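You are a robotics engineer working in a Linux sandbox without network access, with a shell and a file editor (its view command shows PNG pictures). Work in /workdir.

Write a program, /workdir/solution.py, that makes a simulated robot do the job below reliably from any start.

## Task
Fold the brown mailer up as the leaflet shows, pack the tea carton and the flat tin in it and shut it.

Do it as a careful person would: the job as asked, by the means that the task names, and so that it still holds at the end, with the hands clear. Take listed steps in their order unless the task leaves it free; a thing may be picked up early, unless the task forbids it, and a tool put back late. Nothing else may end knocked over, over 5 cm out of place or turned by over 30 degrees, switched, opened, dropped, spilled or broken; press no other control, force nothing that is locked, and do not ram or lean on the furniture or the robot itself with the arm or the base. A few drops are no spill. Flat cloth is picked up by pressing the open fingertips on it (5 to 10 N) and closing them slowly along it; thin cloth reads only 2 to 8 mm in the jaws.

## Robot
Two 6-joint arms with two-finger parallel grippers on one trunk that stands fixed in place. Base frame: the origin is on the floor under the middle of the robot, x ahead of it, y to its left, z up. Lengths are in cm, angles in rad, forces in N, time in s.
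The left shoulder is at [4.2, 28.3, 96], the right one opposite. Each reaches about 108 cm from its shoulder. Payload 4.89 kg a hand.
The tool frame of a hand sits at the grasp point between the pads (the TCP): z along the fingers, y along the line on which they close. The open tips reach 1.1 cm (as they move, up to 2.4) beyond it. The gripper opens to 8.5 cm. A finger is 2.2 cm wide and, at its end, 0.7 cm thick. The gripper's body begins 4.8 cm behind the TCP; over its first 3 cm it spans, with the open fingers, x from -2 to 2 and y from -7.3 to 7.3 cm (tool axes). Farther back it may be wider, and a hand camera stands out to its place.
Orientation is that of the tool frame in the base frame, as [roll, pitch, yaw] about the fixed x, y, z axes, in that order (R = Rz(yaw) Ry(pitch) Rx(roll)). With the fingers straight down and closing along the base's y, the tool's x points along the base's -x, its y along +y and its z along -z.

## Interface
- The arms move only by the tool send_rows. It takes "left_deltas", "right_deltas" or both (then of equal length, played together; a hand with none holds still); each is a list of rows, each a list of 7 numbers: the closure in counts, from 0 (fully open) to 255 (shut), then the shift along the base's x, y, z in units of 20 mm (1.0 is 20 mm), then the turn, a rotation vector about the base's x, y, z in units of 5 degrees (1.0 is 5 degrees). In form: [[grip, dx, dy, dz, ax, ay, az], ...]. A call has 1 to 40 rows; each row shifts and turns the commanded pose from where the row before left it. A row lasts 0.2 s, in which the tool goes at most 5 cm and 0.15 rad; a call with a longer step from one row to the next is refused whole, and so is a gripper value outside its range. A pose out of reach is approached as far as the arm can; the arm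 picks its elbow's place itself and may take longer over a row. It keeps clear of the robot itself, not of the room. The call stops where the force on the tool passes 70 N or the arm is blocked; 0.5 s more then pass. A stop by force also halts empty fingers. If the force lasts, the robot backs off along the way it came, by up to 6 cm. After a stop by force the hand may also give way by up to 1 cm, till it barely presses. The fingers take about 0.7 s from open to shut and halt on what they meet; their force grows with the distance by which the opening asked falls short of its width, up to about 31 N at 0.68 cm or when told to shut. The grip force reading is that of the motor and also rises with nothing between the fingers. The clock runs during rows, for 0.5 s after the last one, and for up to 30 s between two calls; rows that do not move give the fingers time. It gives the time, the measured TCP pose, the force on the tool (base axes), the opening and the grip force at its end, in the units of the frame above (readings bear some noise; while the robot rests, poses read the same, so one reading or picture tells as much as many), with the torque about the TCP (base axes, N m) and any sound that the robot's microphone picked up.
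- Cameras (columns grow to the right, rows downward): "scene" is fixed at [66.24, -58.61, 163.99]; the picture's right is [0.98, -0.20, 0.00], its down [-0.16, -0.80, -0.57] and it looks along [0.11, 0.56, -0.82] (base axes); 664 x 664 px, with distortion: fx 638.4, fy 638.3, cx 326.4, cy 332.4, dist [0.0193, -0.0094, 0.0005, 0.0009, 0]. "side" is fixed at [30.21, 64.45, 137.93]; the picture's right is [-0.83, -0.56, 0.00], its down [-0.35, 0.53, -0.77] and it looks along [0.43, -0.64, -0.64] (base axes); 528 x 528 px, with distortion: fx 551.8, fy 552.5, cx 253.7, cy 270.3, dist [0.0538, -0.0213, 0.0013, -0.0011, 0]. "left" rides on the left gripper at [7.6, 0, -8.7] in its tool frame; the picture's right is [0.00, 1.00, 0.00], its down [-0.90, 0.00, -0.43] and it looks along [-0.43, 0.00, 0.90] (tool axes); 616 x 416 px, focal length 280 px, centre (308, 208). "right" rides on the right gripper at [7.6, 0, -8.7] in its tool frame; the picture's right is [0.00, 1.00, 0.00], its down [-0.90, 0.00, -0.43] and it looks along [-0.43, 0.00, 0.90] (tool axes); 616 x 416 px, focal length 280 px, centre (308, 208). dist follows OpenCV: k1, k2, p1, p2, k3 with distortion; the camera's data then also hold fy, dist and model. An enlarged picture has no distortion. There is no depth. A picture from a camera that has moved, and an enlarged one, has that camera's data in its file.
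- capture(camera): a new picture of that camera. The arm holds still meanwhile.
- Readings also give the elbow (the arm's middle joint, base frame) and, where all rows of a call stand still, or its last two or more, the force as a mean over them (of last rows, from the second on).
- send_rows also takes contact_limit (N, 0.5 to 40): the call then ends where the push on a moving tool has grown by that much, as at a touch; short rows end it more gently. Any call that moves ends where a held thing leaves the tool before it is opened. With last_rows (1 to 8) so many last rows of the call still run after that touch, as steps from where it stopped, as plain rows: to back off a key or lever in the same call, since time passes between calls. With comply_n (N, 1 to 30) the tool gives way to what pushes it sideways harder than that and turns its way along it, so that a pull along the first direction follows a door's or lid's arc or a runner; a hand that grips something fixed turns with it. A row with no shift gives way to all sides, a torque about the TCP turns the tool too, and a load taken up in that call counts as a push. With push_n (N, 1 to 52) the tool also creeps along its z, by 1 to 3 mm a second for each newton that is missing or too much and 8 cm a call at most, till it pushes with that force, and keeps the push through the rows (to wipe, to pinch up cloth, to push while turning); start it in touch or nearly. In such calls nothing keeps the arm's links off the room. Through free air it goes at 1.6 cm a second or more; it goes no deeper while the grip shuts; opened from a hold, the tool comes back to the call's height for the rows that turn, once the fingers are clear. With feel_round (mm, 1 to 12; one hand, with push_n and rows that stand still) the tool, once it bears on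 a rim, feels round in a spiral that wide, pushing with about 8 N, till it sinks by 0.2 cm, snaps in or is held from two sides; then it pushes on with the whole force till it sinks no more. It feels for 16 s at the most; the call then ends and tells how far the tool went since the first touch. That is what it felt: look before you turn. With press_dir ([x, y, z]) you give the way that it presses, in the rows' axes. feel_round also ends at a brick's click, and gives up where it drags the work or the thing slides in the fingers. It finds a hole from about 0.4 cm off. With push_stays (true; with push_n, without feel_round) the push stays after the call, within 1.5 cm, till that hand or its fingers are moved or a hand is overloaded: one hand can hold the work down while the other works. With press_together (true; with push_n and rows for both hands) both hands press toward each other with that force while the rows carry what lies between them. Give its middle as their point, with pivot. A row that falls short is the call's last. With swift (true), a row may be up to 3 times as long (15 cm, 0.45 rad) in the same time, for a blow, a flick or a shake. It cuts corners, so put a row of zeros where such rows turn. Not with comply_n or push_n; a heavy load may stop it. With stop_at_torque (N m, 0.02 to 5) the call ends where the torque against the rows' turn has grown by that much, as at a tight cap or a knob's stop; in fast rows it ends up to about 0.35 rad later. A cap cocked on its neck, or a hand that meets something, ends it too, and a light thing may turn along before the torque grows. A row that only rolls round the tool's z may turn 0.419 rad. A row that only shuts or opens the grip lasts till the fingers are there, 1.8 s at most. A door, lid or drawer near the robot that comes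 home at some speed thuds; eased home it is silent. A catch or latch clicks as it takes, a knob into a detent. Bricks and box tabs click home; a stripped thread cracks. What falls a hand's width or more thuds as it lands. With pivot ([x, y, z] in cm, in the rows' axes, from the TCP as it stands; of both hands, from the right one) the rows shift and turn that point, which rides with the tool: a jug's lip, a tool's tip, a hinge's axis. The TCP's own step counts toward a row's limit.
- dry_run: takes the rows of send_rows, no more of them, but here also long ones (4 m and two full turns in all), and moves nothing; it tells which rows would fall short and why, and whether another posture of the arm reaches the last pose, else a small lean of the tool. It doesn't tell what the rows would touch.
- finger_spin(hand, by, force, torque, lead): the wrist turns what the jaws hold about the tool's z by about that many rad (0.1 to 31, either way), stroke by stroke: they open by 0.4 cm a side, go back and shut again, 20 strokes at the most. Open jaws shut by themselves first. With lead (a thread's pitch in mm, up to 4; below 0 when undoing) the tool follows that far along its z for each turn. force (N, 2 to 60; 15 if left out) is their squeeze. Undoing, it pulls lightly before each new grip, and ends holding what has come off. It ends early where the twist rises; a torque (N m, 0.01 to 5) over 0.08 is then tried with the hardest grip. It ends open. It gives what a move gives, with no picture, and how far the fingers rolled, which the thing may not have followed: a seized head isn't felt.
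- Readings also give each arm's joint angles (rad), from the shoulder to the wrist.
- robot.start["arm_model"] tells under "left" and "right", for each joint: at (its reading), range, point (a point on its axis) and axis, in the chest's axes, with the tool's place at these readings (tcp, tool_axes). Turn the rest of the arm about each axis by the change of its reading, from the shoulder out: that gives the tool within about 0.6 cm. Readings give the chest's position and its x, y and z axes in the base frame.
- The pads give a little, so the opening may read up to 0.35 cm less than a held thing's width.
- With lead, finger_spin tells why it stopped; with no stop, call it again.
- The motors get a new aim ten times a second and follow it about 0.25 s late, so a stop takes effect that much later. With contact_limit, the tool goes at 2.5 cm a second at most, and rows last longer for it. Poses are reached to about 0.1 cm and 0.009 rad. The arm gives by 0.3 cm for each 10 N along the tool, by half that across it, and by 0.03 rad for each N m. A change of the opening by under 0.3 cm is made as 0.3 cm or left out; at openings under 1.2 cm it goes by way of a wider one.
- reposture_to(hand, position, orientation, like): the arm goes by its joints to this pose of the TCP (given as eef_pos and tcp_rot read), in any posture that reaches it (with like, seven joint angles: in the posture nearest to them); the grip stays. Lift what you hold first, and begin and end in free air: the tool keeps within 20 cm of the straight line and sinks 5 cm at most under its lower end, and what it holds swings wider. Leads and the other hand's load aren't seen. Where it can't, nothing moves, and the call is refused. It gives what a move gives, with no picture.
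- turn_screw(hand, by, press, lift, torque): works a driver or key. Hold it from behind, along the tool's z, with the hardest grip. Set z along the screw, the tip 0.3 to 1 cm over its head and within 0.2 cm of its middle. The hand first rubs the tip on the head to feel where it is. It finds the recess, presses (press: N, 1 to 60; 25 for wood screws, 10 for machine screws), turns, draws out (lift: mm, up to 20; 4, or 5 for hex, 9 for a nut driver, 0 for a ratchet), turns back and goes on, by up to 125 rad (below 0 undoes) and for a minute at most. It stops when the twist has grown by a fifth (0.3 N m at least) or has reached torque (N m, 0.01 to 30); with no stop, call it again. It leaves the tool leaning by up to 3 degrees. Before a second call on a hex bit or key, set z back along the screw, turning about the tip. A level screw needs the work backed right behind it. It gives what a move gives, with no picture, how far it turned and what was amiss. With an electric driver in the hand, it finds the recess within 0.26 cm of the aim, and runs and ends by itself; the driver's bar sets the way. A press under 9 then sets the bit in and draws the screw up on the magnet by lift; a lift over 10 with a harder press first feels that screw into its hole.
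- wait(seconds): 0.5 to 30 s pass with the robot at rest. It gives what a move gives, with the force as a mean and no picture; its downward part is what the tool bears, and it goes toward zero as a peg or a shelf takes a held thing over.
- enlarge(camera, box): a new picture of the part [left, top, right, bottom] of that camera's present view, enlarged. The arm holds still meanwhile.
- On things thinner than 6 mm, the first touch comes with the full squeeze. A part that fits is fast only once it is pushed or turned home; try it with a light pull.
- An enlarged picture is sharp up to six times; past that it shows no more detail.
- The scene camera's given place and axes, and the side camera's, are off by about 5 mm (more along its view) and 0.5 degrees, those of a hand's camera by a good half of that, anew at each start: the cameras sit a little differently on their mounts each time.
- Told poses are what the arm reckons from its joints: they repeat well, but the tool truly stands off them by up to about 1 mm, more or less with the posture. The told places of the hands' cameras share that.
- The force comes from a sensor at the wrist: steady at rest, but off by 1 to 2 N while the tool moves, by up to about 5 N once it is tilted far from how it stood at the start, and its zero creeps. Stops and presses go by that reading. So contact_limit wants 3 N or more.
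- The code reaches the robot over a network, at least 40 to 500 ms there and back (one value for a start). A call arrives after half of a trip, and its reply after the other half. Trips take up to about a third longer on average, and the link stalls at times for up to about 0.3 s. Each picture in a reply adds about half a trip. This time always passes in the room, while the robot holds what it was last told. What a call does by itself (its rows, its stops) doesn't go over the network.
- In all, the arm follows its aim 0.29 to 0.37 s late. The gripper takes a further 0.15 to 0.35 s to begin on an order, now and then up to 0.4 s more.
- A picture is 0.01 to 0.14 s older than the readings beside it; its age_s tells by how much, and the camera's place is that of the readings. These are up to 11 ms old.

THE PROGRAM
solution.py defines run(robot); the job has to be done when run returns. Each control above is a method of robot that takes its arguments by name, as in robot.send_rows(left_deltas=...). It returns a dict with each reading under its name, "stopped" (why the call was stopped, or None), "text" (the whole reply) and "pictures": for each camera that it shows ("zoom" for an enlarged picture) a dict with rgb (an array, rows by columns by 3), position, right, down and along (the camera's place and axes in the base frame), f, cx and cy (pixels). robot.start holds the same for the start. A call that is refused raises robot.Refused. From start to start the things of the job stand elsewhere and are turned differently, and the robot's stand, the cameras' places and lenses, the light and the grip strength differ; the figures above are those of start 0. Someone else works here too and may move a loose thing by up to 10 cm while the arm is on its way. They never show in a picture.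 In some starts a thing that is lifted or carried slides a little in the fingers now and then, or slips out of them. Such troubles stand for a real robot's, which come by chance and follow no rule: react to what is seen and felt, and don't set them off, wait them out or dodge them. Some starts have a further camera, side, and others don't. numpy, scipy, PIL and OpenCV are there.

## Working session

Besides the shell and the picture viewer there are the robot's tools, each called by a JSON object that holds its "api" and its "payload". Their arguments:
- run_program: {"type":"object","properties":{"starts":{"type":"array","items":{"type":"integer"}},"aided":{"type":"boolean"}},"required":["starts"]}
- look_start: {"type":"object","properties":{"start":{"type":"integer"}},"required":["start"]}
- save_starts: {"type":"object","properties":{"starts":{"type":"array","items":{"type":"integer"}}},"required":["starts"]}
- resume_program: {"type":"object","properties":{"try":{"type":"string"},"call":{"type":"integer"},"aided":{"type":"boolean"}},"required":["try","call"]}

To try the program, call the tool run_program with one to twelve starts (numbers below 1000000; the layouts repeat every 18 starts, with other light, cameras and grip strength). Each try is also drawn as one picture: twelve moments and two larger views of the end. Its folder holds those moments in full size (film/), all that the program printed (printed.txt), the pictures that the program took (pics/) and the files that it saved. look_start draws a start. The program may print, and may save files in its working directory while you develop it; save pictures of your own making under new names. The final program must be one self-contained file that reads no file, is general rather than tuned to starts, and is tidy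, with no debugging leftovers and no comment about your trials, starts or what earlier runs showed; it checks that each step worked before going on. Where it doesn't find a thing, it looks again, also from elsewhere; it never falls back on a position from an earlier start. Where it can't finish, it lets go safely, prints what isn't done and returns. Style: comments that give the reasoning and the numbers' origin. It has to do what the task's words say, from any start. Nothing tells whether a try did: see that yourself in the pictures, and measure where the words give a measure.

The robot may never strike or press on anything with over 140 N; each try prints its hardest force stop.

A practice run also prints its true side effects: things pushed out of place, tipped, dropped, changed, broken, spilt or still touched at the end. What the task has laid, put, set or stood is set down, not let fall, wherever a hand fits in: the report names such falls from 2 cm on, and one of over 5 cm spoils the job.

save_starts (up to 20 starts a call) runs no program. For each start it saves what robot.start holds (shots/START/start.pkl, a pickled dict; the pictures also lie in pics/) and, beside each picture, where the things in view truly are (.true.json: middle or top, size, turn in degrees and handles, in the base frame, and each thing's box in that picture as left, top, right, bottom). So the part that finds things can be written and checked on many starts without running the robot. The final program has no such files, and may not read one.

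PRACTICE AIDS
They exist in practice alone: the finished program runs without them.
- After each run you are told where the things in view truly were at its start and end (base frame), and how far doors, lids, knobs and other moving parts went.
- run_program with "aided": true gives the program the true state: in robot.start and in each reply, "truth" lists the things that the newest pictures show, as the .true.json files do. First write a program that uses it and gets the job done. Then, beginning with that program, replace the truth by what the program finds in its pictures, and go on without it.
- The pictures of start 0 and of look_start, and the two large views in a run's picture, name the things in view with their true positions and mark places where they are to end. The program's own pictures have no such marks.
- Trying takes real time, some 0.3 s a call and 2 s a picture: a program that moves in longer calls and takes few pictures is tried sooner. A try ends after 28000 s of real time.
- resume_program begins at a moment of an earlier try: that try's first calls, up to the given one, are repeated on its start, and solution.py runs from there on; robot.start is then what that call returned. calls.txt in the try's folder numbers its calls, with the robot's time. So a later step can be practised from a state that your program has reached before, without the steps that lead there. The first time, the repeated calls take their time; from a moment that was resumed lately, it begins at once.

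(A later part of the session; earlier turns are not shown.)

```bash
cd /workdir; cat src/p2_model.py; cat src/p4_job.py
```

```text
# ----------------------------------------------------------------------------------------- mailer

# The blank's measures, read off rectified pictures of it. The card is 0.3 thick and folds about
# its middle layer.
SKIN = 0.15
HALF_DEPTH = 5.54         # floor's middle to the creases of the front and back walls
HALF_WIDTH = 9.09         # floor's middle to the creases of the outer side walls
WALL = 6.28               # height of a wall from its crease
WALL_TOP = 0.69           # strip between an outer and an inner side wall
INNER_WALL = 6.0
EAR_CREASE = 8.74
LID = 10.76
WING_CREASE = 7.95
FLAP = 5.6
RIM = WALL + SKIN
SIDE_PARTS = ('outer wall', 'wall top', 'inner wall')
PLACE = ('x', 'y', 'yaw')


class Panel(NamedTuple):
    parent: str           # None for the two panels on the crease that always lies on the table
    pivot: np.ndarray     # a point of its crease in the flat blank
    axis: np.ndarray      # turning about it by a positive angle folds the panel up
    outline: np.ndarray   # convex, anticlockwise, in the flat blank


def blank():
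    """The panels by name, parents first."""
    panels = {}

    def add(name, parent, pivot, axis, corners):
        outline = cv2.convexHull(np.array(corners, np.float32))[:, 0]
        panels[name] = Panel(parent, np.array([*pivot, SKIN]), axis, np.c_[outline, np.full(len(outline), SKIN)])

    def both(half):
        return half + [(u, -v) for u, v in half]

    d, e = HALF_DEPTH, EAR_CREASE
    lid, flap = d + WALL, d + WALL + LID
    add('floor', None, (d, 0), V, both([(-d, HALF_WIDTH), (d, HALF_WIDTH)]))
    add('back wall', None, (d, 0), -V, both([(d, e), (lid, e)]))
    add('front wall', 'floor', (-d, 0), V, both([(-d, e), (-lid, e)]))
    add('lid', 'back wall', (lid, 0), -V, both([(lid, WING_CREASE), (flap, WING_CREASE)]))
    add('flap', 'lid', (flap, 0), -V,
        both([(flap + a, b) for a, b in ((0, 7.45), (3.6, 7.45), (4.6, 7.15), (5.3, 6.45), (FLAP, 5.4))]))
    ear = [(0.3, 0), (6.05, 0), (5.85, 2.6), (4.5, 5.05), (0.65, 5.05), (0.3, 4.7)]
    wing = [(0.3, 0), (0.75, 1.65), (2.1, 3.35), (3.3, 4.35), (4.7, 5.28), (8.15, 5.28), (10.1, 0)]
    for s, side in HAND.items():
        for k, end in ((-1, 'front'), (1, 'back')):
            add(f'{side} {end} ear', f'{end} wall', (0, s * e), s * U, [(k * (d + a), s * (e + b)) for a, b in ear])
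        add(f'{side} wing', 'lid', (0, s * WING_CREASE), s * U, [(lid + a, s * (WING_CREASE + b)) for a, b in wing])
        parent, v = 'floor', HALF_WIDTH
        for part, length, near, far in (('outer wall', WALL, 5.65, 5.65), ('wall top', WALL_TOP, 5.2, 5.2),
                                        ('inner wall', INNER_WALL, 5.2, 5.0)):
            corners = [(k * a, s * b) for k in (1, -1) for a, b in ((near, v), (far, v + length))]
            add(f'{side} {part}', parent, (0, s * v), s * U, corners)
            parent, v = f'{side} {part}', v + length
        for k, end in ((-1, 'front'), (1, 'back')):
            add(f'{side} {end} tab', parent, (0, s * v), s * U, [(k * a, s * (v + b)) for a in (1.9, 3.8) for b in (0, 0.28)])
    return panels


PANELS = blank()


class Good(NamedTuple):
    name: str
    size: tuple           # length, width, height
    hue: int              # -1 for green, 1 for red


TEA = Good('tea carton', (10.0, 5.4, 2.0), -1)
TIN = Good('flat tin', (8.0, 5.0, 1.9), 1)
# -------------------------------------------------------------------------------------------- job

def swing(inward, angle):
    """Unit vectors along a panel, crease to edge, and out of its inner face.

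    inward points from the edge to the crease while the panel lies flat.
    """
    return -inward * cos(angle) + Z * sin(angle), inward * sin(angle) + Z * cos(angle)


def lid_frame(lid, flap):
    """The flap's crease, direction and outer normal; the lid's angle counts from upright."""
    crease = np.array([HALF_DEPTH, 0, RIM]) + LID * (Z * cos(lid) - U * sin(lid))
    return crease, Z * cos(lid + flap) - U * sin(lid + flap), U * cos(lid + flap) + Z * sin(lid + flap)


# Ways of holding the mailer still. Each gives the holding hand's way in and its way out. A pin
# aims 1.2 below the card's top face, which the arm's give turns into about 25 N.

def pin(point, R, approach, leave):
    down = touching((*point, 0), R, -Z)
    return ([down.moved(d) for d in (*approach, 6 * Z, 1.2 * Z, -0.9 * Z)],
            [down.moved(d) for d in leave])


def pin_back_wall():
    """Leant away, so that the floor can swing up past upright beside it."""
    R = tool(-90, back=26, out=-32)
    return pin((9.6, 1), R, [(0, -8, 16), (0, -2, 9)], [-3 * R[:, 2], -3 * R[:, 2] + (0, -6, 10)])


def pin_outer_wall():
    """Across the tray, on the working side's outer wall, just inside the crease to be made."""
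    return pin((-1.5, 12.8), tool(-90, back=-12, out=-10), [(-3, -25, 14), (-3, 0, 12)], [2 * Z, (-2, 0, 10)])


def pin_floor():
    return pin((-0.8, -3.6), tool(-50, out=-12), [(-1.5, 0, 11)], [2 * Z, 9 * Z, (-1, -6, 14), (-3, -16, 16)])


def pin_side():
    """Open fingers on the flat side wall: two points, so that the blank cannot turn."""
    down = tip_at((0, -17.5, 0), tool(-90, out=-20), OPEN, PAD_HALF_WIDTH)
    return [down.moved(z * Z) for z in (16, 6, 3, 1.2, -0.9)], [down.moved(z * Z) for z in (2, 16)]


def pinch_front_wall():
    grip = tip_at((-HALF_DEPTH, -5.5, 4.3), tool(-90, out=-20), 3)
    way = [grip.moved(-d * grip.R[:, 2]) for d in (13, 6, 3, 0)]
    return way + [grip.opened(0)], [grip, grip, way[0]]


def brace_back_wall():
    """A fingertip behind the tray, the hand leant aside and out of the lid's way."""
    brace = touching((HALF_DEPTH + SKIN, 0.6, 4.8), rot(Z, 46) @ tool(-90, out=-48), -U)
    way = [brace.moved(d) for d in ((0, -20, 8), (3, -12, 4), (3, 0, 1), (0.8, 0, 0), (0, 0, 0))]
    return way, way[2::-1]


# Eye and camera roll for looks at the mailer. The first two are always used, the others at need.
VIEWS = (((-10, 25, 33), 65), ((-18, 15, 35), 35), ((0, 28, 34), 90), ((-14, 22, 44), 60))
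BUMP = 10                 # force that ends a move which should meet nothing
ANY = -180                # least angle of a fold that is only measured


class Job:
    def __init__(self, robot):
        self.arms = Arms(robot)
        self.eyes = Eyes(robot, self.arms)
        self.state = self.eyes.state
        self.side = 1                             # of the working hand
        self.holds = {}                           # hand: (way of holding, its last pose, way out)
        self.way_back = None                      # to where the good in hand was picked up

    # ---- moving in the mailer's frame

    @property
    def worker(self):
        return HAND[self.side]

    @property
    def holder(self):
        return HAND[-self.side]

    def near(self, part):
        """The name of a panel on the working side."""
        return f'{self.worker} {part}'

    def frame(self, side):
        """Origin and axes of the mailer's frame, mirrored for the right hand."""
        s = self.state
        return np.array([s['x'], s['y'], s['z']]), rot(Z, s['yaw']) * [1, side, 1]

    def world(self, pose, side=None):
        side = side or self.side
        origin, axes = self.frame(side)
        return Pose(origin + axes @ pose.p, axes @ pose.R * [1, side, 1], pose.w)

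    def local(self, point):
        origin, axes = self.frame(self.side)
        return (point - origin) @ axes

    def move(self, work=None, hold=None, **options):
        paths = {hand: [self.world(p) for p in ([path] if isinstance(path, Pose) else path)]
                 for hand, path in ((self.worker, work), (self.holder, hold)) if path is not None}
        return self.arms.follow(paths, **options)

    def move_freely(self, work=None, hold=None, speed=0.5):
        """A slow move, for where the hand passes close to things."""
        if not self.move(work, hold, speed=speed, contact_limit=BUMP):
            raise Trouble('something is in the way')

    def force(self):
        return self.arms.force(self.worker) @ self.frame(self.side)[1]

    def tip(self):
        pose = self.arms.measured(self.worker)
        return self.local(pose.p + pose.R[:, 2] * tip_reach(pose.w))

    def check_pinch(self):
        if self.arms.measured(self.worker).w < 0.12:              # card reads 0.3, empty jaws 0
            raise Trouble('there is no card in the jaws')

    def park(self, *hands):
        """Beside the mailer, but not so near the shoulder that the arm is in its own way."""
        paths = {}
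        for s, hand in HAND.items():
            if hand in hands:
                place = np.array([np.clip(self.state['x'] + 4, 48, 60), 31 * s, self.state['z'] + 23])
                paths[hand] = [Pose(place, tool(90 * s, out=5 * s), OPEN)]
        self.arms.follow(paths, speed=4.5)

    def hold(self, way):
        """The holding hand takes hold, unless it has it already; then the working hand lets go."""
        way_in, way_out = way()
        last = self.world(way_in[-1])
        had, there, _ = self.holds.get(self.holder, (None, last, None))
        anew = had is not way or np.linalg.norm(there.p - last.p) > 1.2
        if anew:
            self.release(self.holder)
            self.move(hold=way_in[:-3], speed=4)
            self.move_freely(hold=way_in[-3:-1])
            self.holds[self.holder] = way, last, [self.world(p) for p in way_out]
            self.move(hold=way_in[-1], speed=0.7, rest=2)
        self.release(self.worker)
        return anew

    def release(self, *hands):
        for hand in hands:
            if hand in self.holds:
                self.arms.follow({hand: self.holds.pop(hand)[2]}, speed=4)

    def let_go(self):
        """Puts back a good in hand; then both hands open a little and back away as they point."""
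        if self.way_back and self.has_good():
            here = self.arms.aim[self.worker]
            self.arms.follow({self.worker: [here.moved(Z * max(0, 13 - self.tip()[2]))]})
            self.move(self.way_back[:-1])
            self.move(self.way_back[-1], speed=0.3, contact_limit=4)
        self.way_back = None
        for hand in (self.worker, self.holder):
            if hand not in self.holds:
                aim = self.arms.aim[hand].opened(min(OPEN, self.arms.aim[hand].w + 1.5))
                self.arms.follow({hand: [aim, aim, aim.moved(-12 * aim.R[:, 2])]}, speed=2)
            self.release(hand)
            self.park(hand)

    # ---- looking and checking

    def pictures_from(self, eye, target, camera, sides):
        """The hands on these sides each take a picture, from the same place on their own side."""
        with suppress(OutOfReach):                # a picture from short of there will do
            self.arms.follow({HAND[s]: [self.world(looking(eye, target, camera), s)] for s in sides}, speed=4.5)
        return [self.eyes.take(HAND[s]) for s in sides]

    def look(self, expected=None):
        """Finds the mailer anew, and measures the folds that are expected at the given angles."""
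        pictures = []
        for eye, camera in VIEWS:
            pictures += self.pictures_from(eye, (0, 4, 3), camera, [self.side])
            if len(pictures) > 1 and self.eyes.track(pictures, expected or {}):
                return pictures
        raise Trouble('the mailer is not to be seen as it should be')

    def achieve(self, step, folds):
        """Does a step until a look shows that it has worked.

        folds gives, for each fold that the step makes, its usual angle and the least that will do.
        """
        for _ in range(3):
            try:
                step()
            except Trouble as trouble:
                print(f'{step.__name__}: {trouble}')
                self.let_go()
            self.look({name: usual for name, (usual, _) in folds.items()})
            wanting = [name for name, (_, least) in folds.items() if self.state[name] < least]
            if not wanting:
                return
            print(f'{step.__name__}: the {wanting[0]} is at {self.state[wanting[0]]:.0f} degrees')
        raise Trouble(f'the {wanting[0]} does not stay folded')

    def mark(self, tag):
        pass

    def survey(self):
        """Finds the flat blank, the table's height, how the hand cameras sit, and the goods."""
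        for x in (52, 38, 66):                    # the middle of the arms' reach first
            self.state.update(x=x, y=0, yaw=0, z=75)              # a usual height for a table
            if self.eyes.find_blank(self.pictures_from((0, 30, 48), (0, 15, 0), 90, HAND)):
                break
        else:
            raise Trouble('there is no flat mailer to be seen')
        probe = tip_at((0, 4, 0), tool(60))
        self.move([probe.moved(0, 8, 18), probe.moved(3 * Z)], speed=4.5)
        if self.move(probe.moved(-2.5 * Z), speed=0.2, contact_limit=4):
            raise Trouble('the mailer is not where it is seen')
        self.mark('touch')
        self.state['z'] += self.tip()[2] - 2 * SKIN
        self.move(probe.moved(0, 8, 18), speed=4.5)
        pictures = []
        for view in (((4, 27, 36), (5, 6, 0), 115), ((-7, 19, 37), (6, 12, 0), 0), ((0, 30, 48), (0, 15, 0), 90)):
            pictures += self.pictures_from(*view, HAND)
            if len(pictures) > 2 and self.eyes.calibrate(pictures):
                break
        else:
            raise Trouble('the flat mailer is not to be seen as it should be')
        for good in (TEA, TIN):
            self.locate(good)

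    def locate(self, good):
        """Looks for a good where it was last seen, then all along the table beside the mailer."""
        x, y = self.state['x'], self.state['y']
        spots = [(x + 2, s * d) for d in (32, 20, 44) for s in (-good.hue, good.hue)]
        if good in self.eyes.goods:
            spots.insert(0, self.eyes.goods[good][:2])
        for spot in spots:
            self.side = 1 if spot[1] > y else -1
            target = self.local(np.array([*spot, self.state['z']]))
            picture, = self.pictures_from(target + (0, 3, 37), target, 80, [self.side])
            if good in self.eyes.find_goods(picture):
                self.side = 1 if self.eyes.goods[good][1] > y else -1
                return
        raise Trouble(f'the {good.name} is not to be seen')

    # ---- front and back walls

    def pry(self, crease, inward, length, finger, top):
        """Lifts a flat panel by friction on its cut edge, and leaves it creased part way up.

        No finger gets under card that lies flat. Pushed toward its crease with 8 N, the edge
        follows the pad instead. finger(point, angle) is the pose that puts the pad at a point.
        """
        def pose(angle, radius, z):
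            return finger(np.asarray(crease) + swing(inward, angle)[0] * radius + Z * z, angle)

        self.move([pose(0, length + 0.8, 9), pose(0, length + 0.8, 3.2)], speed=4)
        self.move_freely(pose(0, length + 0.8, 0.6))
        zero = self.force()
        # The pad has to reach down to the table without bearing on it; the arm gives 1 cm per 30 N.
< truncated lines 334-578 >
...  return tip_at(crease + along * height - normal * SKIN, tool(out=out), w, 0, w / 2)

        def lift(outer):                          # it takes some 28 degrees of spring to raise it
            inner, w = inner0 + ramp(outer, [0, 15, 80], [10, 27, 34]), ramp(outer, [25, 55], [0, 5.5])
            point = spot(outer, top0 + (inner - inner0) / 2, inner, ramp(outer, [4, 20], [5.0, 4.4]))
            return tip_at(point, tool(out=ramp(outer, [5, 30], [28, 40])), w, 0, -w / 2 - PAD_THICKNESS)

        def astride(outer, inner, radius):
            height = ramp(inner, [62, 100, 130, 160], [5.2, 4.7, 3.6, 1.45])
            along, normal = swing(-V, outer)
            span = (crease + along * height - normal * SKIN
                    - spot(outer, ramp(inner, [62, 100, 130], [45, 75, 97]), inner, radius))
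            return backing(outer, height, np.degrees(np.arctan2(-span[2], span[1])), np.linalg.norm(span))

        def squeeze(w, z):
            return tip_at((-0.5, HALF_WIDTH + 0.11, z), tool(), w, 0, w / 2)

        self.hold(pin_floor)
        if outer0 < 25:
            R = tool(out=28)
            under = tip_at(spot(outer0, top0, inner0, INNER_WALL) + R[:, 2] * 1.7, R, 0, 0, -1.35)
            self.move([under.moved(0, 5, 12), under.moved(0, 2, 7), under.moved(0, 1.5, 0), under])
            self.mark('under')
            self.move([lift(a) for a in steps(outer0, 75, 6)], speed=1.2)
        else:                                     # it stands part way up from a try before
            way = [backing(a, 5.2, 48, 7) for a in steps(min(outer0, 80) - 22, 78, 8)]
            self.move([way[0].moved(0, 6, 10), way[0].moved(0, 3, 3)])
            self.move(way, speed=1.2)
        self.move([astride(a, 64, 4.2) for a in (83, 87, 91)], speed=0.6)
        # Of two creases side by side the one that gave first would take the whole fold. Pressing
        # close to them gives the outer one, which has to wrap the ears, the longer lever.
        self.move([astride(91, 64, r) for r in steps(4.2, 0.8, 0.5)]
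                  + [astride(91, a, ramp(a, [85, 105, 130, 160], [0.8, 1.2, 2.2, 5])) for a in steps(64, 160, 4)],
                  speed=0.5)
        self.mark('160')
        # With a slack hold the tray centres itself between the jaws. They rise a little as they
        # shut, since a downward pull would jam the tabs on the floor short of their slots.
        self.move(hold=pin_floor()[0][-1].moved(Z))
        widths = steps(astride(91, 160, 5).w, 1.3, 0.4)
        for w, z in zip(widths, np.linspace(1.6, 1.9, len(widths) + 1)[1:]):
            self.move(squeeze(w, z), rest=1)
        self.move(squeeze(1, 1.9).opened(0), rest=3)
        self.mark('shut')
        self.move([squeeze(1, z).opened(0) for z in (1.3, 1.3, 1.3, 1.6)], speed=0.3)
        self.move(squeeze(1, 1.6).opened(3), rest=3)
        self.move([squeeze(1, 10).opened(3), tip_at((0, 8.65, 9.5), tool())], rest=2)
        self.mark('free')
        # A press on the wall's top clicks the tabs home, and at some 20 N flattens the top.
        self.move(tip_at((0, 8.65, 6.9), tool()), speed=1)
        self.move(tip_at((0, 8.65, 5.6), tool()), speed=0.15, rest=2)
        self.mark('seat')
        self.move([tip_at((0, 8.65, 10), tool()), tip_at((-3, 14, 18), tool())])
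        self.release(self.holder)

    def lock_sides(self):
        for _ in HAND:
            self.side *= -1
            self.achieve(self.crease_side, {self.near('wall top'): (25, 10), self.near('inner wall'): (10, ANY)})
            self.arms.heard = ''
            for _ in range(2):                    # it can stand with its tabs short of their slots
                if 'click' not in self.arms.heard:
                    self.achieve(self.roll_side, {self.near(part): (90, 90) for part in SIDE_PARTS})

    # ---- packing

    def has_good(self):
        """The tea is held with 5 to 8 N and the tin with about 20; empty jaws at rest read 0."""
        return self.arms.reading[self.worker + '_finger_force'] > 2 and self.arms.measured(self.worker).w > 4

    def carry(self, path, **options):
        self.move(path, **options)
        if not self.has_good():
            raise Trouble('the jaws are empty')

    def fetch(self, good, offset, lean, camera):
        """Picks a good up across its width and brings it beside the tray, the camera at an angle.

        It is held offset from its middle toward the camera, with the wrist leant that way.
        """
        _, width, height = good.size
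        wide, shut = width + 2.4, width - 0.35    # the pads give 0.35, so this is a light hold

        def headings():                           # camera angles that lie along the good
            yaw = self.side * (self.state['yaw'] - self.eyes.goods[good][3])
            return yaw % 180 + np.array([-180, 0])

        def pose(angle, z, w):
            middle, R = self.local(self.eyes.goods[good][:3]), tool(angle)
            return tip_at(middle + R[:, 0] * offset + Z * (height - 1.3 + z), R @ rot(V, -lean), width).opened(w)

        def way_in(angle):                        # turning in steps keeps the wrist off its limit
            return [pose(a, 14, wide) for a in steps(80, angle, 60)] + [pose(angle, 7, wide), pose(angle, 0, wide)]

        for angle in sorted(headings(), key=lambda a: abs(a - 50)):
            if self.arms.can_follow({self.worker: [self.world(p) for p in way_in(angle)]}):
                break
        else:
            raise Trouble(f'the {good.name} is out of reach')
        self.move(way_in(angle)[:-1], speed=4.5)
        if good not in self.eyes.find_goods(self.eyes.take(self.worker)):
            raise Trouble(f'the {good.name} has been moved')
        angle += (headings()[0] - angle + 90) % 180 - 90
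        self.move([pose(angle, 7, wide), pose(angle, 3, wide)])
        touched = not self.move(pose(angle, 0, wide), speed=0.3, contact_limit=5)
        there = find_good(self.eyes.take(self.worker), good, self.state['z'], held=True)
        self.mark(f'down {there is not None and np.round(there - self.eyes.goods[good], 1)}')
        if touched or there is None or np.linalg.norm((there - self.eyes.goods[good])[:2]) > 1.2:
            raise Trouble(f'the {good.name} has been moved')
        self.move(pose(angle, 0, width + 0.4), rest=1)
        self.carry(pose(angle, 0, shut), rest=3)
        self.mark('grip')
        # It is carried low, so that it has not far to fall if it slips.
        way = [pose(angle, 0, shut), pose(angle, 3, shut)] + [pose(a, 3.5, shut) for a in steps(angle, camera, 60)]
        beside = tip_at((-3, 23, 4.3), tool(camera), width).opened(shut)
        self.way_back = [beside.moved(9 * Z), beside] + way[::-1]
        self.move(way[1], speed=1.5)
        self.carry(way[2:] + [beside])
        self.mark('high')

    def lay_tea(self):
        """Lays the tea along the tray, where the flap and wings pass it.

        The finger links meet the walls before the tips are as low as the tea. So it is held near one
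        end and aslant, and let go when the other end is on the floor.
        """
        width = TEA.size[1]

        def pose(u, z, w=width - 0.35):
            return tip_at((u, 3.6, z), tool(90, back=-3), width).opened(w)

        self.hold(pinch_front_wall)
        self.fetch(TEA, 3.2, 17, 90)
        self.carry([pose(-3, 12).moved(15 * V), pose(-1.5, 11.5)])
        self.mark('over')
        self.move_freely([pose(-1, 7), pose(0, 5)])
        self.move(pose(0.15, 3.5), speed=0.5)
        self.mark('low')
        self.move(pose(0.15, 3.5, width + 0.3), rest=3)
        self.move([pose(u, z, width + 0.3) for u, z in ((0, 5), (-1, 7), (-2, 11))], speed=1.5)
        self.mark('out')
        self.move(pose(-5, 18, width + 0.3).moved(5 * V))

    def lay_tin(self):
        """Sets the tin on the tea, with the jaws along the tray, where they have room."""
        width, u = TIN.size[1], 0.4               # off the middle, to leave room for the flap

        def pose(z, w=width - 0.35):
            return tip_at((u, -0.3, z), tool(back=-4), width).opened(w)

        self.fetch(TIN, 0, 4, 0)
        self.carry([pose(10).moved(-3, 18, 0), pose(10).moved(-3, 6, 0), pose(10).moved(-U)])
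        self.mark('over')
        seen = find_good(self.eyes.take(self.worker), TIN, self.state['z'] + 9.3, held=True)
        if seen is not None:                      # it may have slid in the fingers
            u -= np.clip(self.local(seen[:3])[0] - self.tip()[0], -2, 0.8)
        self.mark(f'u={u:.2f}')
        self.move_freely([pose(8), pose(4.6)])
        self.move(pose(2.4), speed=0.2, contact_limit=4)
        self.mark('low')
        self.arms.follow({self.worker: [self.arms.aim[self.worker].opened(width + 1.2)]}, rest=2)
        self.move([pose(8, width + 1.2), pose(13, width + 1.2).moved(-2 * U), pose(18, width + 1.2).moved(-5, 8, 0)])
        self.mark('out')

    def pack(self, good, lay):
        for _ in range(5):
            self.park(self.worker)
            self.release(self.holder)
            self.locate(good)
            try:
                lay()
            except Trouble as trouble:
                print(f'{lay.__name__}: {trouble}')
                self.let_go()
            self.way_back = None
            if self.eyes.is_packed(self.look(), good):
                return
        raise Trouble(f'the {good.name} does not get into the mailer')

    # ---- shutting

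    def fold_wing(self):
        """Turns a wing in and squeezes it against the lid, which alone would just give way."""
        crease = np.array([HALF_DEPTH, WING_CREASE, RIM + 5.6])
        R = tool(90, out=48)

        def pose(angle, slack=0):
            along, normal = V * cos(angle) - U * sin(angle), -U * cos(angle) - V * sin(angle)
            pad = PAD_THICKNESS * (angle < 90)    # up to square it is the pad's back that pushes
            point = (crease + along * (3.6 + pad) - normal * SKIN
                     + U * (pad - ramp(angle, [0, 20, 60, 90], [0, 0.8, 0.5, 0])))
            behind = HALF_DEPTH + SKIN + slack + ramp(angle, [0, 40, 95, 115], [0, 1.2, 1.2, 0])
            w = max(0, behind - point[0])
            return tip_at(point, R, w, -PAD_HALF_WIDTH, -np.sign(R[0, 1]) * w / 2)

        self.hold(pinch_front_wall)
        self.move([pose(0).moved(d) for d in ((-4, 14, 6), (3, 8, 3), (3, 0, 0))], speed=4)
        self.move([pose(a) for a in steps(0, 88, 11)], speed=1.2)
        self.move([pose(a) for a in steps(88, 130, 11)], speed=1)
        self.move([pose(a) for a in steps(130, 160, 9)], speed=0.6, rest=1)
        self.mark('wing')
        self.arms.wait(3)
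        off = pose(91, 0.6)
        self.move([pose(a, 0.6) for a in steps(160, 91, 12)] + [off.moved(0, 4, 1), off.moved(0, 9, 5)])
        self.mark('set')

    def crease_flap(self):
        """Pinches the flap and creases it part way, keeping the lid under it upright."""
        def pose(lid, flap, w=0, above=0):
            crease, along, _ = lid_frame(lid, flap)
            R = tool(90, back=-lid - flap, out=30)
            return Pose(crease + V * 3 + along * 3 - R[:, 2] * (tip_reach(0.3) + above), R, w)

        lid, flap = self.state['back wall'] - 90 + self.state['lid'], self.state['flap']
        self.hold(pinch_front_wall)
        self.move([pose(lid, flap, 5, 6).moved(10 * V), pose(lid, flap, 5, 6), pose(lid, flap, 5)], speed=4)
        self.move(pose(lid, flap), rest=2)
        self.mark('pinch')
        self.check_pinch()
        self.move([pose(ramp(a, [0, 40], [0, -3]), a) for a in steps(flap, 72, 6)], speed=1)
        self.arms.wait(2)
        self.move([pose(ramp(a, [38, 72], [0, -3]), a) for a in steps(72, 38, 6)], speed=1.5)
        self.move(pose(0, 38, 3), rest=2)
        self.move(pose(0, 38, 3, 6))
        self.mark('set')

    def tuck_flap(self):
        """Closes the lid with one finger while the other keeps the flap turned in.

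        The flap only clears the front wall's rim if it is folded by more than 105 degrees then.
        """
        lid0 = np.clip(self.state['lid'], 0, 70)
        start = min(lid0 + self.state['flap'], 160)

        def astride(front, rear):
            span = rear - front
            R = tool(90, back=-np.degrees(np.arctan2(span[2], span[0])), out=10)
            return tip_at((front + rear) / 2 + Z * PAD_HALF_WIDTH * sin(10), R, np.linalg.norm(span))

        def on_lid(lid, inset):
            crease, along, outer = lid_frame(lid, 0)
            return crease - along * inset + outer * SKIN

        def tuck(total):                          # the flap's angle from upright
            lid = max(lid0, ramp(total, [38, 89, 160, 183], [0, 15, 47, 70]))
            crease, along, outer = lid_frame(lid, total - lid)
            pad = PAD_THICKNESS * (total < 90)
            front = (crease + along * (3.3 + pad) + outer * SKIN + U * pad
                     + (U * sin(lid) - Z * cos(lid)) * ramp(total, [60, 120], [0, 0.3]))
            rear, share = on_lid(lid, ramp(total, [135, 183], [2.8, 3.8])), ramp(total, [105, 140], [0, 1])
            return astride(front, (1 - share) * (front + U * 5.8) + share * rear)

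        def press(lid):
            return astride(on_lid(lid, 3.8) - U * 5.8, on_lid(lid, 3.8))

        self.hold(brace_back_wall)
        self.move([tuck(start).moved(d) for d in ((-2, 4, 5), 4 * Z, Z)])
        self.move([tuck(a) for a in steps(start, 162, 5)], speed=0.8)
        self.mark('162')
        self.move([tuck(a) for a in steps(162, 181, 4)], speed=0.8)
        self.mark('181')
        self.move(press(70), speed=0.8)
        self.move([press(a) for a in steps(70, 88, 4)], speed=0.6)
        self.move([press(a) for a in steps(88, 96, 2)], speed=0.3, rest=3)
        self.mark('96')
        self.move(press(90).moved(8 * Z), speed=2)
        self.release(self.holder)

    def shut(self):
        for self.side in (self.side, -self.side):
            self.achieve(self.fold_wing, {self.near('wing'): (96, 85)})
        self.achieve(self.crease_flap, {'flap': (38, 22)})
        self.achieve(self.tuck_flap, {'lid': (91, 84), 'flap': (89, 75)})
        self.park(*HAND.values())


def run(robot):
    job = Job(robot)
    stages = [('find the things', job.survey),
              ('raise the front and back walls', job.raise_walls),
              ('turn the ears in', job.turn_ears_in),
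              ('roll and lock the side walls', job.lock_sides),
              ('pack the tea carton', lambda: job.pack(TEA, job.lay_tea)),
              ('pack the flat tin', lambda: job.pack(TIN, job.lay_tin)),
              ('shut the lid', job.shut)]
    for done, (_, stage) in enumerate(stages):
        try:
            stage()
        except (Trouble, robot.Refused) as trouble:
            print(f'Giving up: {trouble}. Not done:', ', '.join(name for name, _ in stages[done:]))
            with suppress(Trouble, robot.Refused):
                job.let_go()
            return
    print('The mailer is folded, packed and shut.')
```

```bash
cd /workdir; sed -n 255,515p src/p4_job.py
```

```text
            return finger(np.asarray(crease) + swing(inward, angle)[0] * radius + Z * z, angle)

        self.move([pose(0, length + 0.8, 9), pose(0, length + 0.8, 3.2)], speed=4)
        self.move_freely(pose(0, length + 0.8, 0.6))
        zero = self.force()
        # The pad has to reach down to the table without bearing on it; the arm gives 1 cm per 30 N.
        self.move(pose(0, length + 0.8, -0.2), speed=0.5, rest=2)
        z = -0.2 + max(0, (self.force() - zero)[2] - 0.5) / 30
        radius = length - 0.36
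        self.move([pose(0, length + 0.8, z), pose(0, radius, z)], speed=0.6)
        for _ in range(4):
            push = (zero - self.force()) @ inward
            if push > 6.5:
                break
            radius -= min(0.4, (8 - push) * 0.05)
            self.move(pose(0, radius, z), speed=0.5)
        self.mark(f'pry z={z:.2f} k={length - radius:.2f}')
        self.move([pose(a, radius, z) for a in steps(0, 14, 4)], speed=0.6)
        self.move([pose(a, radius, z) for a in steps(14, top, 5)], speed=1.2)
        self.arms.wait(2)
        self.mark('top')
        kept = 0.55 * (top - 14.5)                # a crease is elastic up to 14.5 degrees
        self.move([pose(a, radius, z) for a in steps(top, kept, 5)] + [pose(kept, length + 1.5, z)], speed=1.5)
        self.mark('set')

    def way_to_workplace(self):
        """Places (x, y, yaw) on the way to one that is square to the robot and clear of the goods."""
        grid = np.array([(i, j) for i in (-0.5, 0, 0.5) for j in (-0.5, 0, 0.5)])
        spots = np.vstack([grid * good.size[:2] @ rot(Z, yaw)[:2, :2].T + (x, y)
                           for good, (x, y, _, yaw) in self.eyes.goods.items()])

        def gap(place):                           # to the strip of floor and side walls that lies flat
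            d = np.abs((spots - place[:2]) @ rot(Z, place[2])[:2, :2]) - (5.6, 22.3)
            return np.min(np.linalg.norm(np.maximum(d, 0), axis=1) + np.minimum(d.max(1), 0))

        start = np.array([self.state[k] for k in PLACE])
        c, s = cos(start[2]), abs(sin(start[2]))
        # There is table at least as far forward as the blank lay, and the leaflet stands behind.
        front = start[0] - max(11.8 * c + 11.3 * s, 5 * c + 22 * s)
        places = [np.array([x, y, 0]) for x in np.arange(front + 10, start[0] + 9.1) for y in range(-10, 11)]
        end = max(places, key=lambda q: min(gap(q), 5) - 0.12 * abs(q[0] - 52) - 0.1 * abs(q[1]))
        t = np.linspace(0, 1, 13)[1:, None]
        ways = [start + (end - start) * t ** np.array(e)
                for e in ((1, 1, 1), (1, 0.5, 2), (0.5, 0.5, 2), (2, 0.5, 2), (2, 0.5, 1), (2, 1, 0.5))]
        return max(ways, key=lambda way: min(2, *map(gap, way)))

    def crease_walls(self):
        """Creases the front and back walls part way and slides the blank square to the robot.

        The back wall is pinned and the floor swung up about their crease. The front wall is pinched
        up there and kept upright while the floor comes down again, which creases it too.
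        """
        crease, length = np.array([HALF_DEPTH, 3, SKIN]), 2 * HALF_DEPTH + WALL
        for _ in range(3):                        # until it is pinned, someone may still move it
            if not self.hold(pin_back_wall):
                break
            self.look()
        R = tool(90, back=-8)
        self.pry(crease - SKIN * Z, U, length,
                 lambda p, a: tip_at(p + Z * PAD_THICKNESS * sin(8), R, 5, 0, -np.sign(R[0, 1]) * 2.5), 42)
        out = ramp(self.state['x'], [60, 70], [0, 20])            # leaning gains reach far out

        def lift(angle, radius=length - 0.25):    # the front finger under the edge, the other above
            w = ramp(angle, [20, 75], [OPEN, 2.5])
            R = tool(90, back=ramp(angle, [15, 35, 70, 88], [-10, -15, -15, 0]))
            R = rot(R[:, 1] * np.sign(R[0, 1]), -ramp(angle, [30, 88], [0, out])) @ R
            along, inner = swing(U, angle)
            point = crease + along * radius - inner * SKIN + R[:, 2] * ramp(angle, [8, 14], [1.8, 2.5])
            return tip_at(point, R, w, 0, -np.sign(R[0, 1]) * w / 2)

        def pinch(floor, wall, w=0, above=0):     # both angles count from the table
            R = tool(90, back=wall - 90, out=out)
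            edge = crease + swing(U, floor)[0] * 2 * HALF_DEPTH + swing(U, wall)[0] * (WALL + above)
            return Pose(edge, R, w)

        clear = lift(15, length + 1.25)
        self.move([clear.moved(2 * Z), clear, lift(15)], speed=1.5)
        self.move([lift(a) for a in steps(15, 88, 5)], speed=1.5)
        self.move(pinch(88, 90, 2.5), speed=1)
        self.move(pinch(88, 90), rest=3)
        self.mark('pinch')
        self.check_pinch()
        self.move([pinch(a, max(90, a - 6)) for a in steps(90, 98, 4)], speed=1)
        self.arms.wait(4)                         # a crease keeps more of a fold that is held
        self.move([pinch(a, 90) for a in steps(98, 50, 5)], speed=1.2)
        self.release(self.holder)
        self.park(self.holder)
        self.move([pinch(a, 90) for a in steps(50, 0, 5)], speed=1.2)
        self.mark('down')
        self.check_pinch()
        way = []
        for place in self.way_to_workplace():
            self.state.update(zip(PLACE, place))
            way.append(self.world(pinch(0, 90)))
        self.arms.follow({self.worker: way}, speed=1.5)
        self.check_pinch()
        self.move([pinch(0, a) for a in steps(90, 112, 4)], speed=1)
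        self.hold(pin_side)
        self.move([pinch(0, a) for a in steps(112, 75, 4)], speed=1)
        self.move(pinch(0, 75, 3), rest=2)
        self.move(pinch(0, 75, 3, above=6))
        self.mark('free')

    def overfold(self, pose, angle):
        """Pushes a wall on to 146 degrees, from where it springs back to square.

        Its flat ears meet the blank there and resist with some 20 N, so the hand lags its aim.
        """
        grid = np.arange(angle, 165, 0.25)
        path, goal = np.array([pose(a).p for a in grid]), 150
        for _ in range(6):
            self.move([pose(a) for a in steps(angle, goal, 3)], speed=0.5)
            angle = goal
            reached = grid[np.linalg.norm(path - self.local(self.arms.measured(self.worker).p), axis=1).argmin()]
            if reached > 145.3 or angle >= 164 or np.linalg.norm(self.force()) > 30:
                break
            goal = min(164, angle + max(1.5, 1.5 * (146 - reached)))
        self.mark(f'top {angle:.0f} {reached:.1f}')
        self.arms.wait(8)
        return angle

    def fold_front_wall(self):
        def pose(angle):
            along, inner = swing(U, angle)
            radius = ramp(angle, [60, 90, 125, 162], [4.6, 5.7, 5.7, 5.0])
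            point = np.array([-HALF_DEPTH, 2.8, SKIN]) + along * radius - inner * SKIN
            return tip_at(point, tool(), 0, -PAD_HALF_WIDTH)

        start = min(41, self.state['front wall'] - 18)
        self.hold(pin_side)
        self.move([pose(start).moved(12 * Z), pose(start)], speed=4)
        self.move([pose(a) for a in steps(start, 120, 7)], speed=1)
        top = self.overfold(pose, 120)
        self.move([pose(a) for a in steps(top, 65, 8)] + [pose(65).moved(10 * Z)], speed=2)
        self.mark('set')

    def fold_back_wall(self):
        """Hooks the lid's far edge to raise it, then slides down behind it to fold the wall itself."""
        crease = np.array([HALF_DEPTH, 0, SKIN])
        start = min(self.state['back wall'], 48) - 8
        far = ramp(self.state['x'], [56, 64], [0, 12])            # leaning gains reach far out

        def hook(angle):
            R = tool(back=ramp(angle, [50, 80], [-far, 0]), out=ramp(angle, [50, 80], [20, 0]))
            along, inner = swing(-U, angle)
            edge = crease + V * ramp(angle, [60, 90], [4, 0]) + along * (WALL + LID + FLAP) - inner * SKIN
            return tip_at(edge + R[:, 2] * ramp(angle, [start, start + 12, 80], [0.5, 2.2, 2.5]), R, 0, PAD_HALF_WIDTH)

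        def push(angle, radius):
            along, inner = swing(-U, angle)
            R = tool(back=ramp(radius, [10, 20], [20, 0]))
            return tip_at(crease + along * radius - inner * SKIN, R, 0, PAD_HALF_WIDTH)

        self.hold(pin_side)
        self.move([hook(start).moved(-8, 14, 5), hook(start).moved(-2, 6, 4.5), hook(start)], speed=4)
        self.mark('hook')
        self.move([hook(a) for a in steps(start, 62, 3)], speed=1.2)
        self.move([hook(a) for a in steps(62, 90, 5)] + [push(a, 20) for a in steps(95, 138, 5)]
                  + [push(ramp(r, [6, 12, 20], [127, 131, 138]), r) for r in steps(20, 5.7, 2)], speed=2)
        self.overfold(lambda a: push(a, ramp(a, [127, 162], [5.7, 5])), 127)
        self.move([push(127, 5.7)] + [push(ramp(r, [6, 12, 20], [127, 125, 120]), r) for r in steps(6, 20, 3)]
                  + [push(a, 20) for a in steps(120, 72, 8)] + [push(72, 20).moved(20 * V)])
        self.mark('set')

    def raise_walls(self):
        def with_ears(end):                       # pressed on the blank, they bend outward
            return {f'{end} wall': (89, 80), **{f'{hand} {end} ear': (-17, ANY) for hand in HAND.values()}}

        self.side = 1 if self.state['yaw'] < 0 else -1            # the hand that the front edge faces
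        self.achieve(self.crease_walls, {'front wall': (63, 40), 'back wall': (45, 30)})
        self.achieve(self.fold_front_wall, with_ears('front'))
        self.side *= -1
        self.achieve(self.fold_back_wall, {**with_ears('back'), 'front wall': (88, ANY)})

    # ---- ears and side walls

    def fold_ear(self, end, angle):
        """Folds in the back (end 1) or front (-1) ear from the angle at which it stands."""
        up, inner = swing(-end * U, 88)
        crease = np.array([end * HALF_DEPTH, EAR_CREASE, SKIN]) + up * 1.7

        def pose(angle):
            along, normal = V * cos(angle) + inner * sin(angle), inner * cos(angle) - V * sin(angle)
            if end > 0:                           # leant far out, to pass under the lid's wing
                R = tool(back=ramp(angle, [20, 100], [6, -10]), out=50)
            else:
                R = tool(back=ramp(angle, [0, 60], [-10, 0]), out=ramp(angle, [0, 100], [20, 35]))
            return touching(crease + along * 3.6 - normal * SKIN, R, normal)

        start = np.clip(angle - 30, -85, -50)
        self.move([pose(start).moved(d) for d in ((2 * end, 9, 12), (2 * end, 4, 3), (1.8 * end, 0, 0.3))], speed=4)
        self.move([pose(start)] + [pose(a) for a in steps(start, 152, 10)], speed=1.1)
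        self.mark('ear')
        self.arms.wait(3)
        self.move([pose(a) for a in steps(152, 65, 10)] + [pose(65).moved(0, 3, 2), pose(65).moved(0, 10, 10)])
        self.mark('set')

    def right_wall(self, end, angle):
        """Folding its ears in pushes a wall out by some degrees; this pushes it back."""
        def pose(angle):
            along, normal = swing(-end * U, angle)
            point = np.array([end * HALF_DEPTH, 8.2, SKIN]) + along * 3.5 - normal * SKIN
            return touching(point, tool(back=12 * end, out=50 if end > 0 else 20), -end * U)

        way = [pose(60).moved(0, 10, 10), pose(60).moved(0, 6, 2), pose(60)]
        self.move(way + [pose(82)])
        self.move(pose(ramp(angle, [78, 84], [98, 94])), speed=0.4, rest=2)
        self.move([pose(78)] + way[::-1])
        self.mark('right')

    def fold_ears(self):
        self.hold(pin_side)
        for end, name in ((1, 'back'), (-1, 'front')):
            if self.state[self.near(f'{name} ear')] < 72:
                self.fold_ear(end, self.state[self.near(f'{name} ear')])
            if self.state[f'{self.holder} {name} ear'] > 45:
                self.right_wall(end, self.state[f'{name} wall'])

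    def turn_ears_in(self):
        for wall in ((86, ANY), (89, 82)):
            self.achieve(self.fold_ears, {'front wall': wall, 'back wall': wall,
                                          self.near('front ear'): (86, 72), self.near('back ear'): (86, 72)})
            self.side *= -1

    def crease_side(self):
        """Creases the inner wall up from the outer one, so that a finger gets under it."""
        self.move(tip_at((0, 27, 16), tool(90)), speed=4.5)
        self.hold(pin_outer_wall)
        self.pry((0, HALF_WIDTH + WALL + 0.13, 0), -V, 6.5,
                 lambda p, a: tip_at(p, tool(90, out=ramp(a, [10, 60], [0, 28])), 0, -PAD_HALF_WIDTH), 70)
        self.hold(pin_floor)
        self.move(tip_at((0, 27, 12), tool(90, out=28)), speed=4.5)

    def roll_side(self):
        """Raises the outer wall and rolls the inner wall over the ears until its tabs lock.

        The inner finger leads the inner wall; the outer one comes to back the outer wall. Angles of
        the wall top and the inner wall count from the outer wall.
        """
        crease = np.array([-0.5, HALF_WIDTH, SKIN])
        outer0, top0, inner0 = np.array([self.state[self.near(part)] for part in SIDE_PARTS])
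        inner0 += top0

        def spot(outer, top, inner, radius):      # on the inner wall
            along, normal = swing(-V, outer + inner)
            bend = crease + swing(-V, outer)[0] * WALL + swing(-V, outer + top)[0] * WALL_TOP
            return bend + along * radius - normal * SKIN

        def backing(outer, height, out, w):
            along, normal = swing(-V, outer)
            return tip_at(crease + along * height - normal * SKIN, tool(out=out), w, 0, w / 2)

        def lift(outer):                          # it takes some 28 degrees of spring to raise it
            inner, w = inner0 + ramp(outer, [0, 15, 80], [10, 27, 34]), ramp(outer, [25, 55], [0, 5.5])
            point = spot(outer, top0 + (inner - inner0) / 2, inner, ramp(outer, [4, 20], [5.0, 4.4]))
            return tip_at(point, tool(out=ramp(outer, [5, 30], [28, 40])), w, 0, -w / 2 - PAD_THICKNESS)

        def astride(outer, inner, radius):
            height = ramp(inner, [62, 100, 130, 160], [5.2, 4.7, 3.6, 1.45])
            along, normal = swing(-V, outer)
            span = (crease + along * height - normal * SKIN
```

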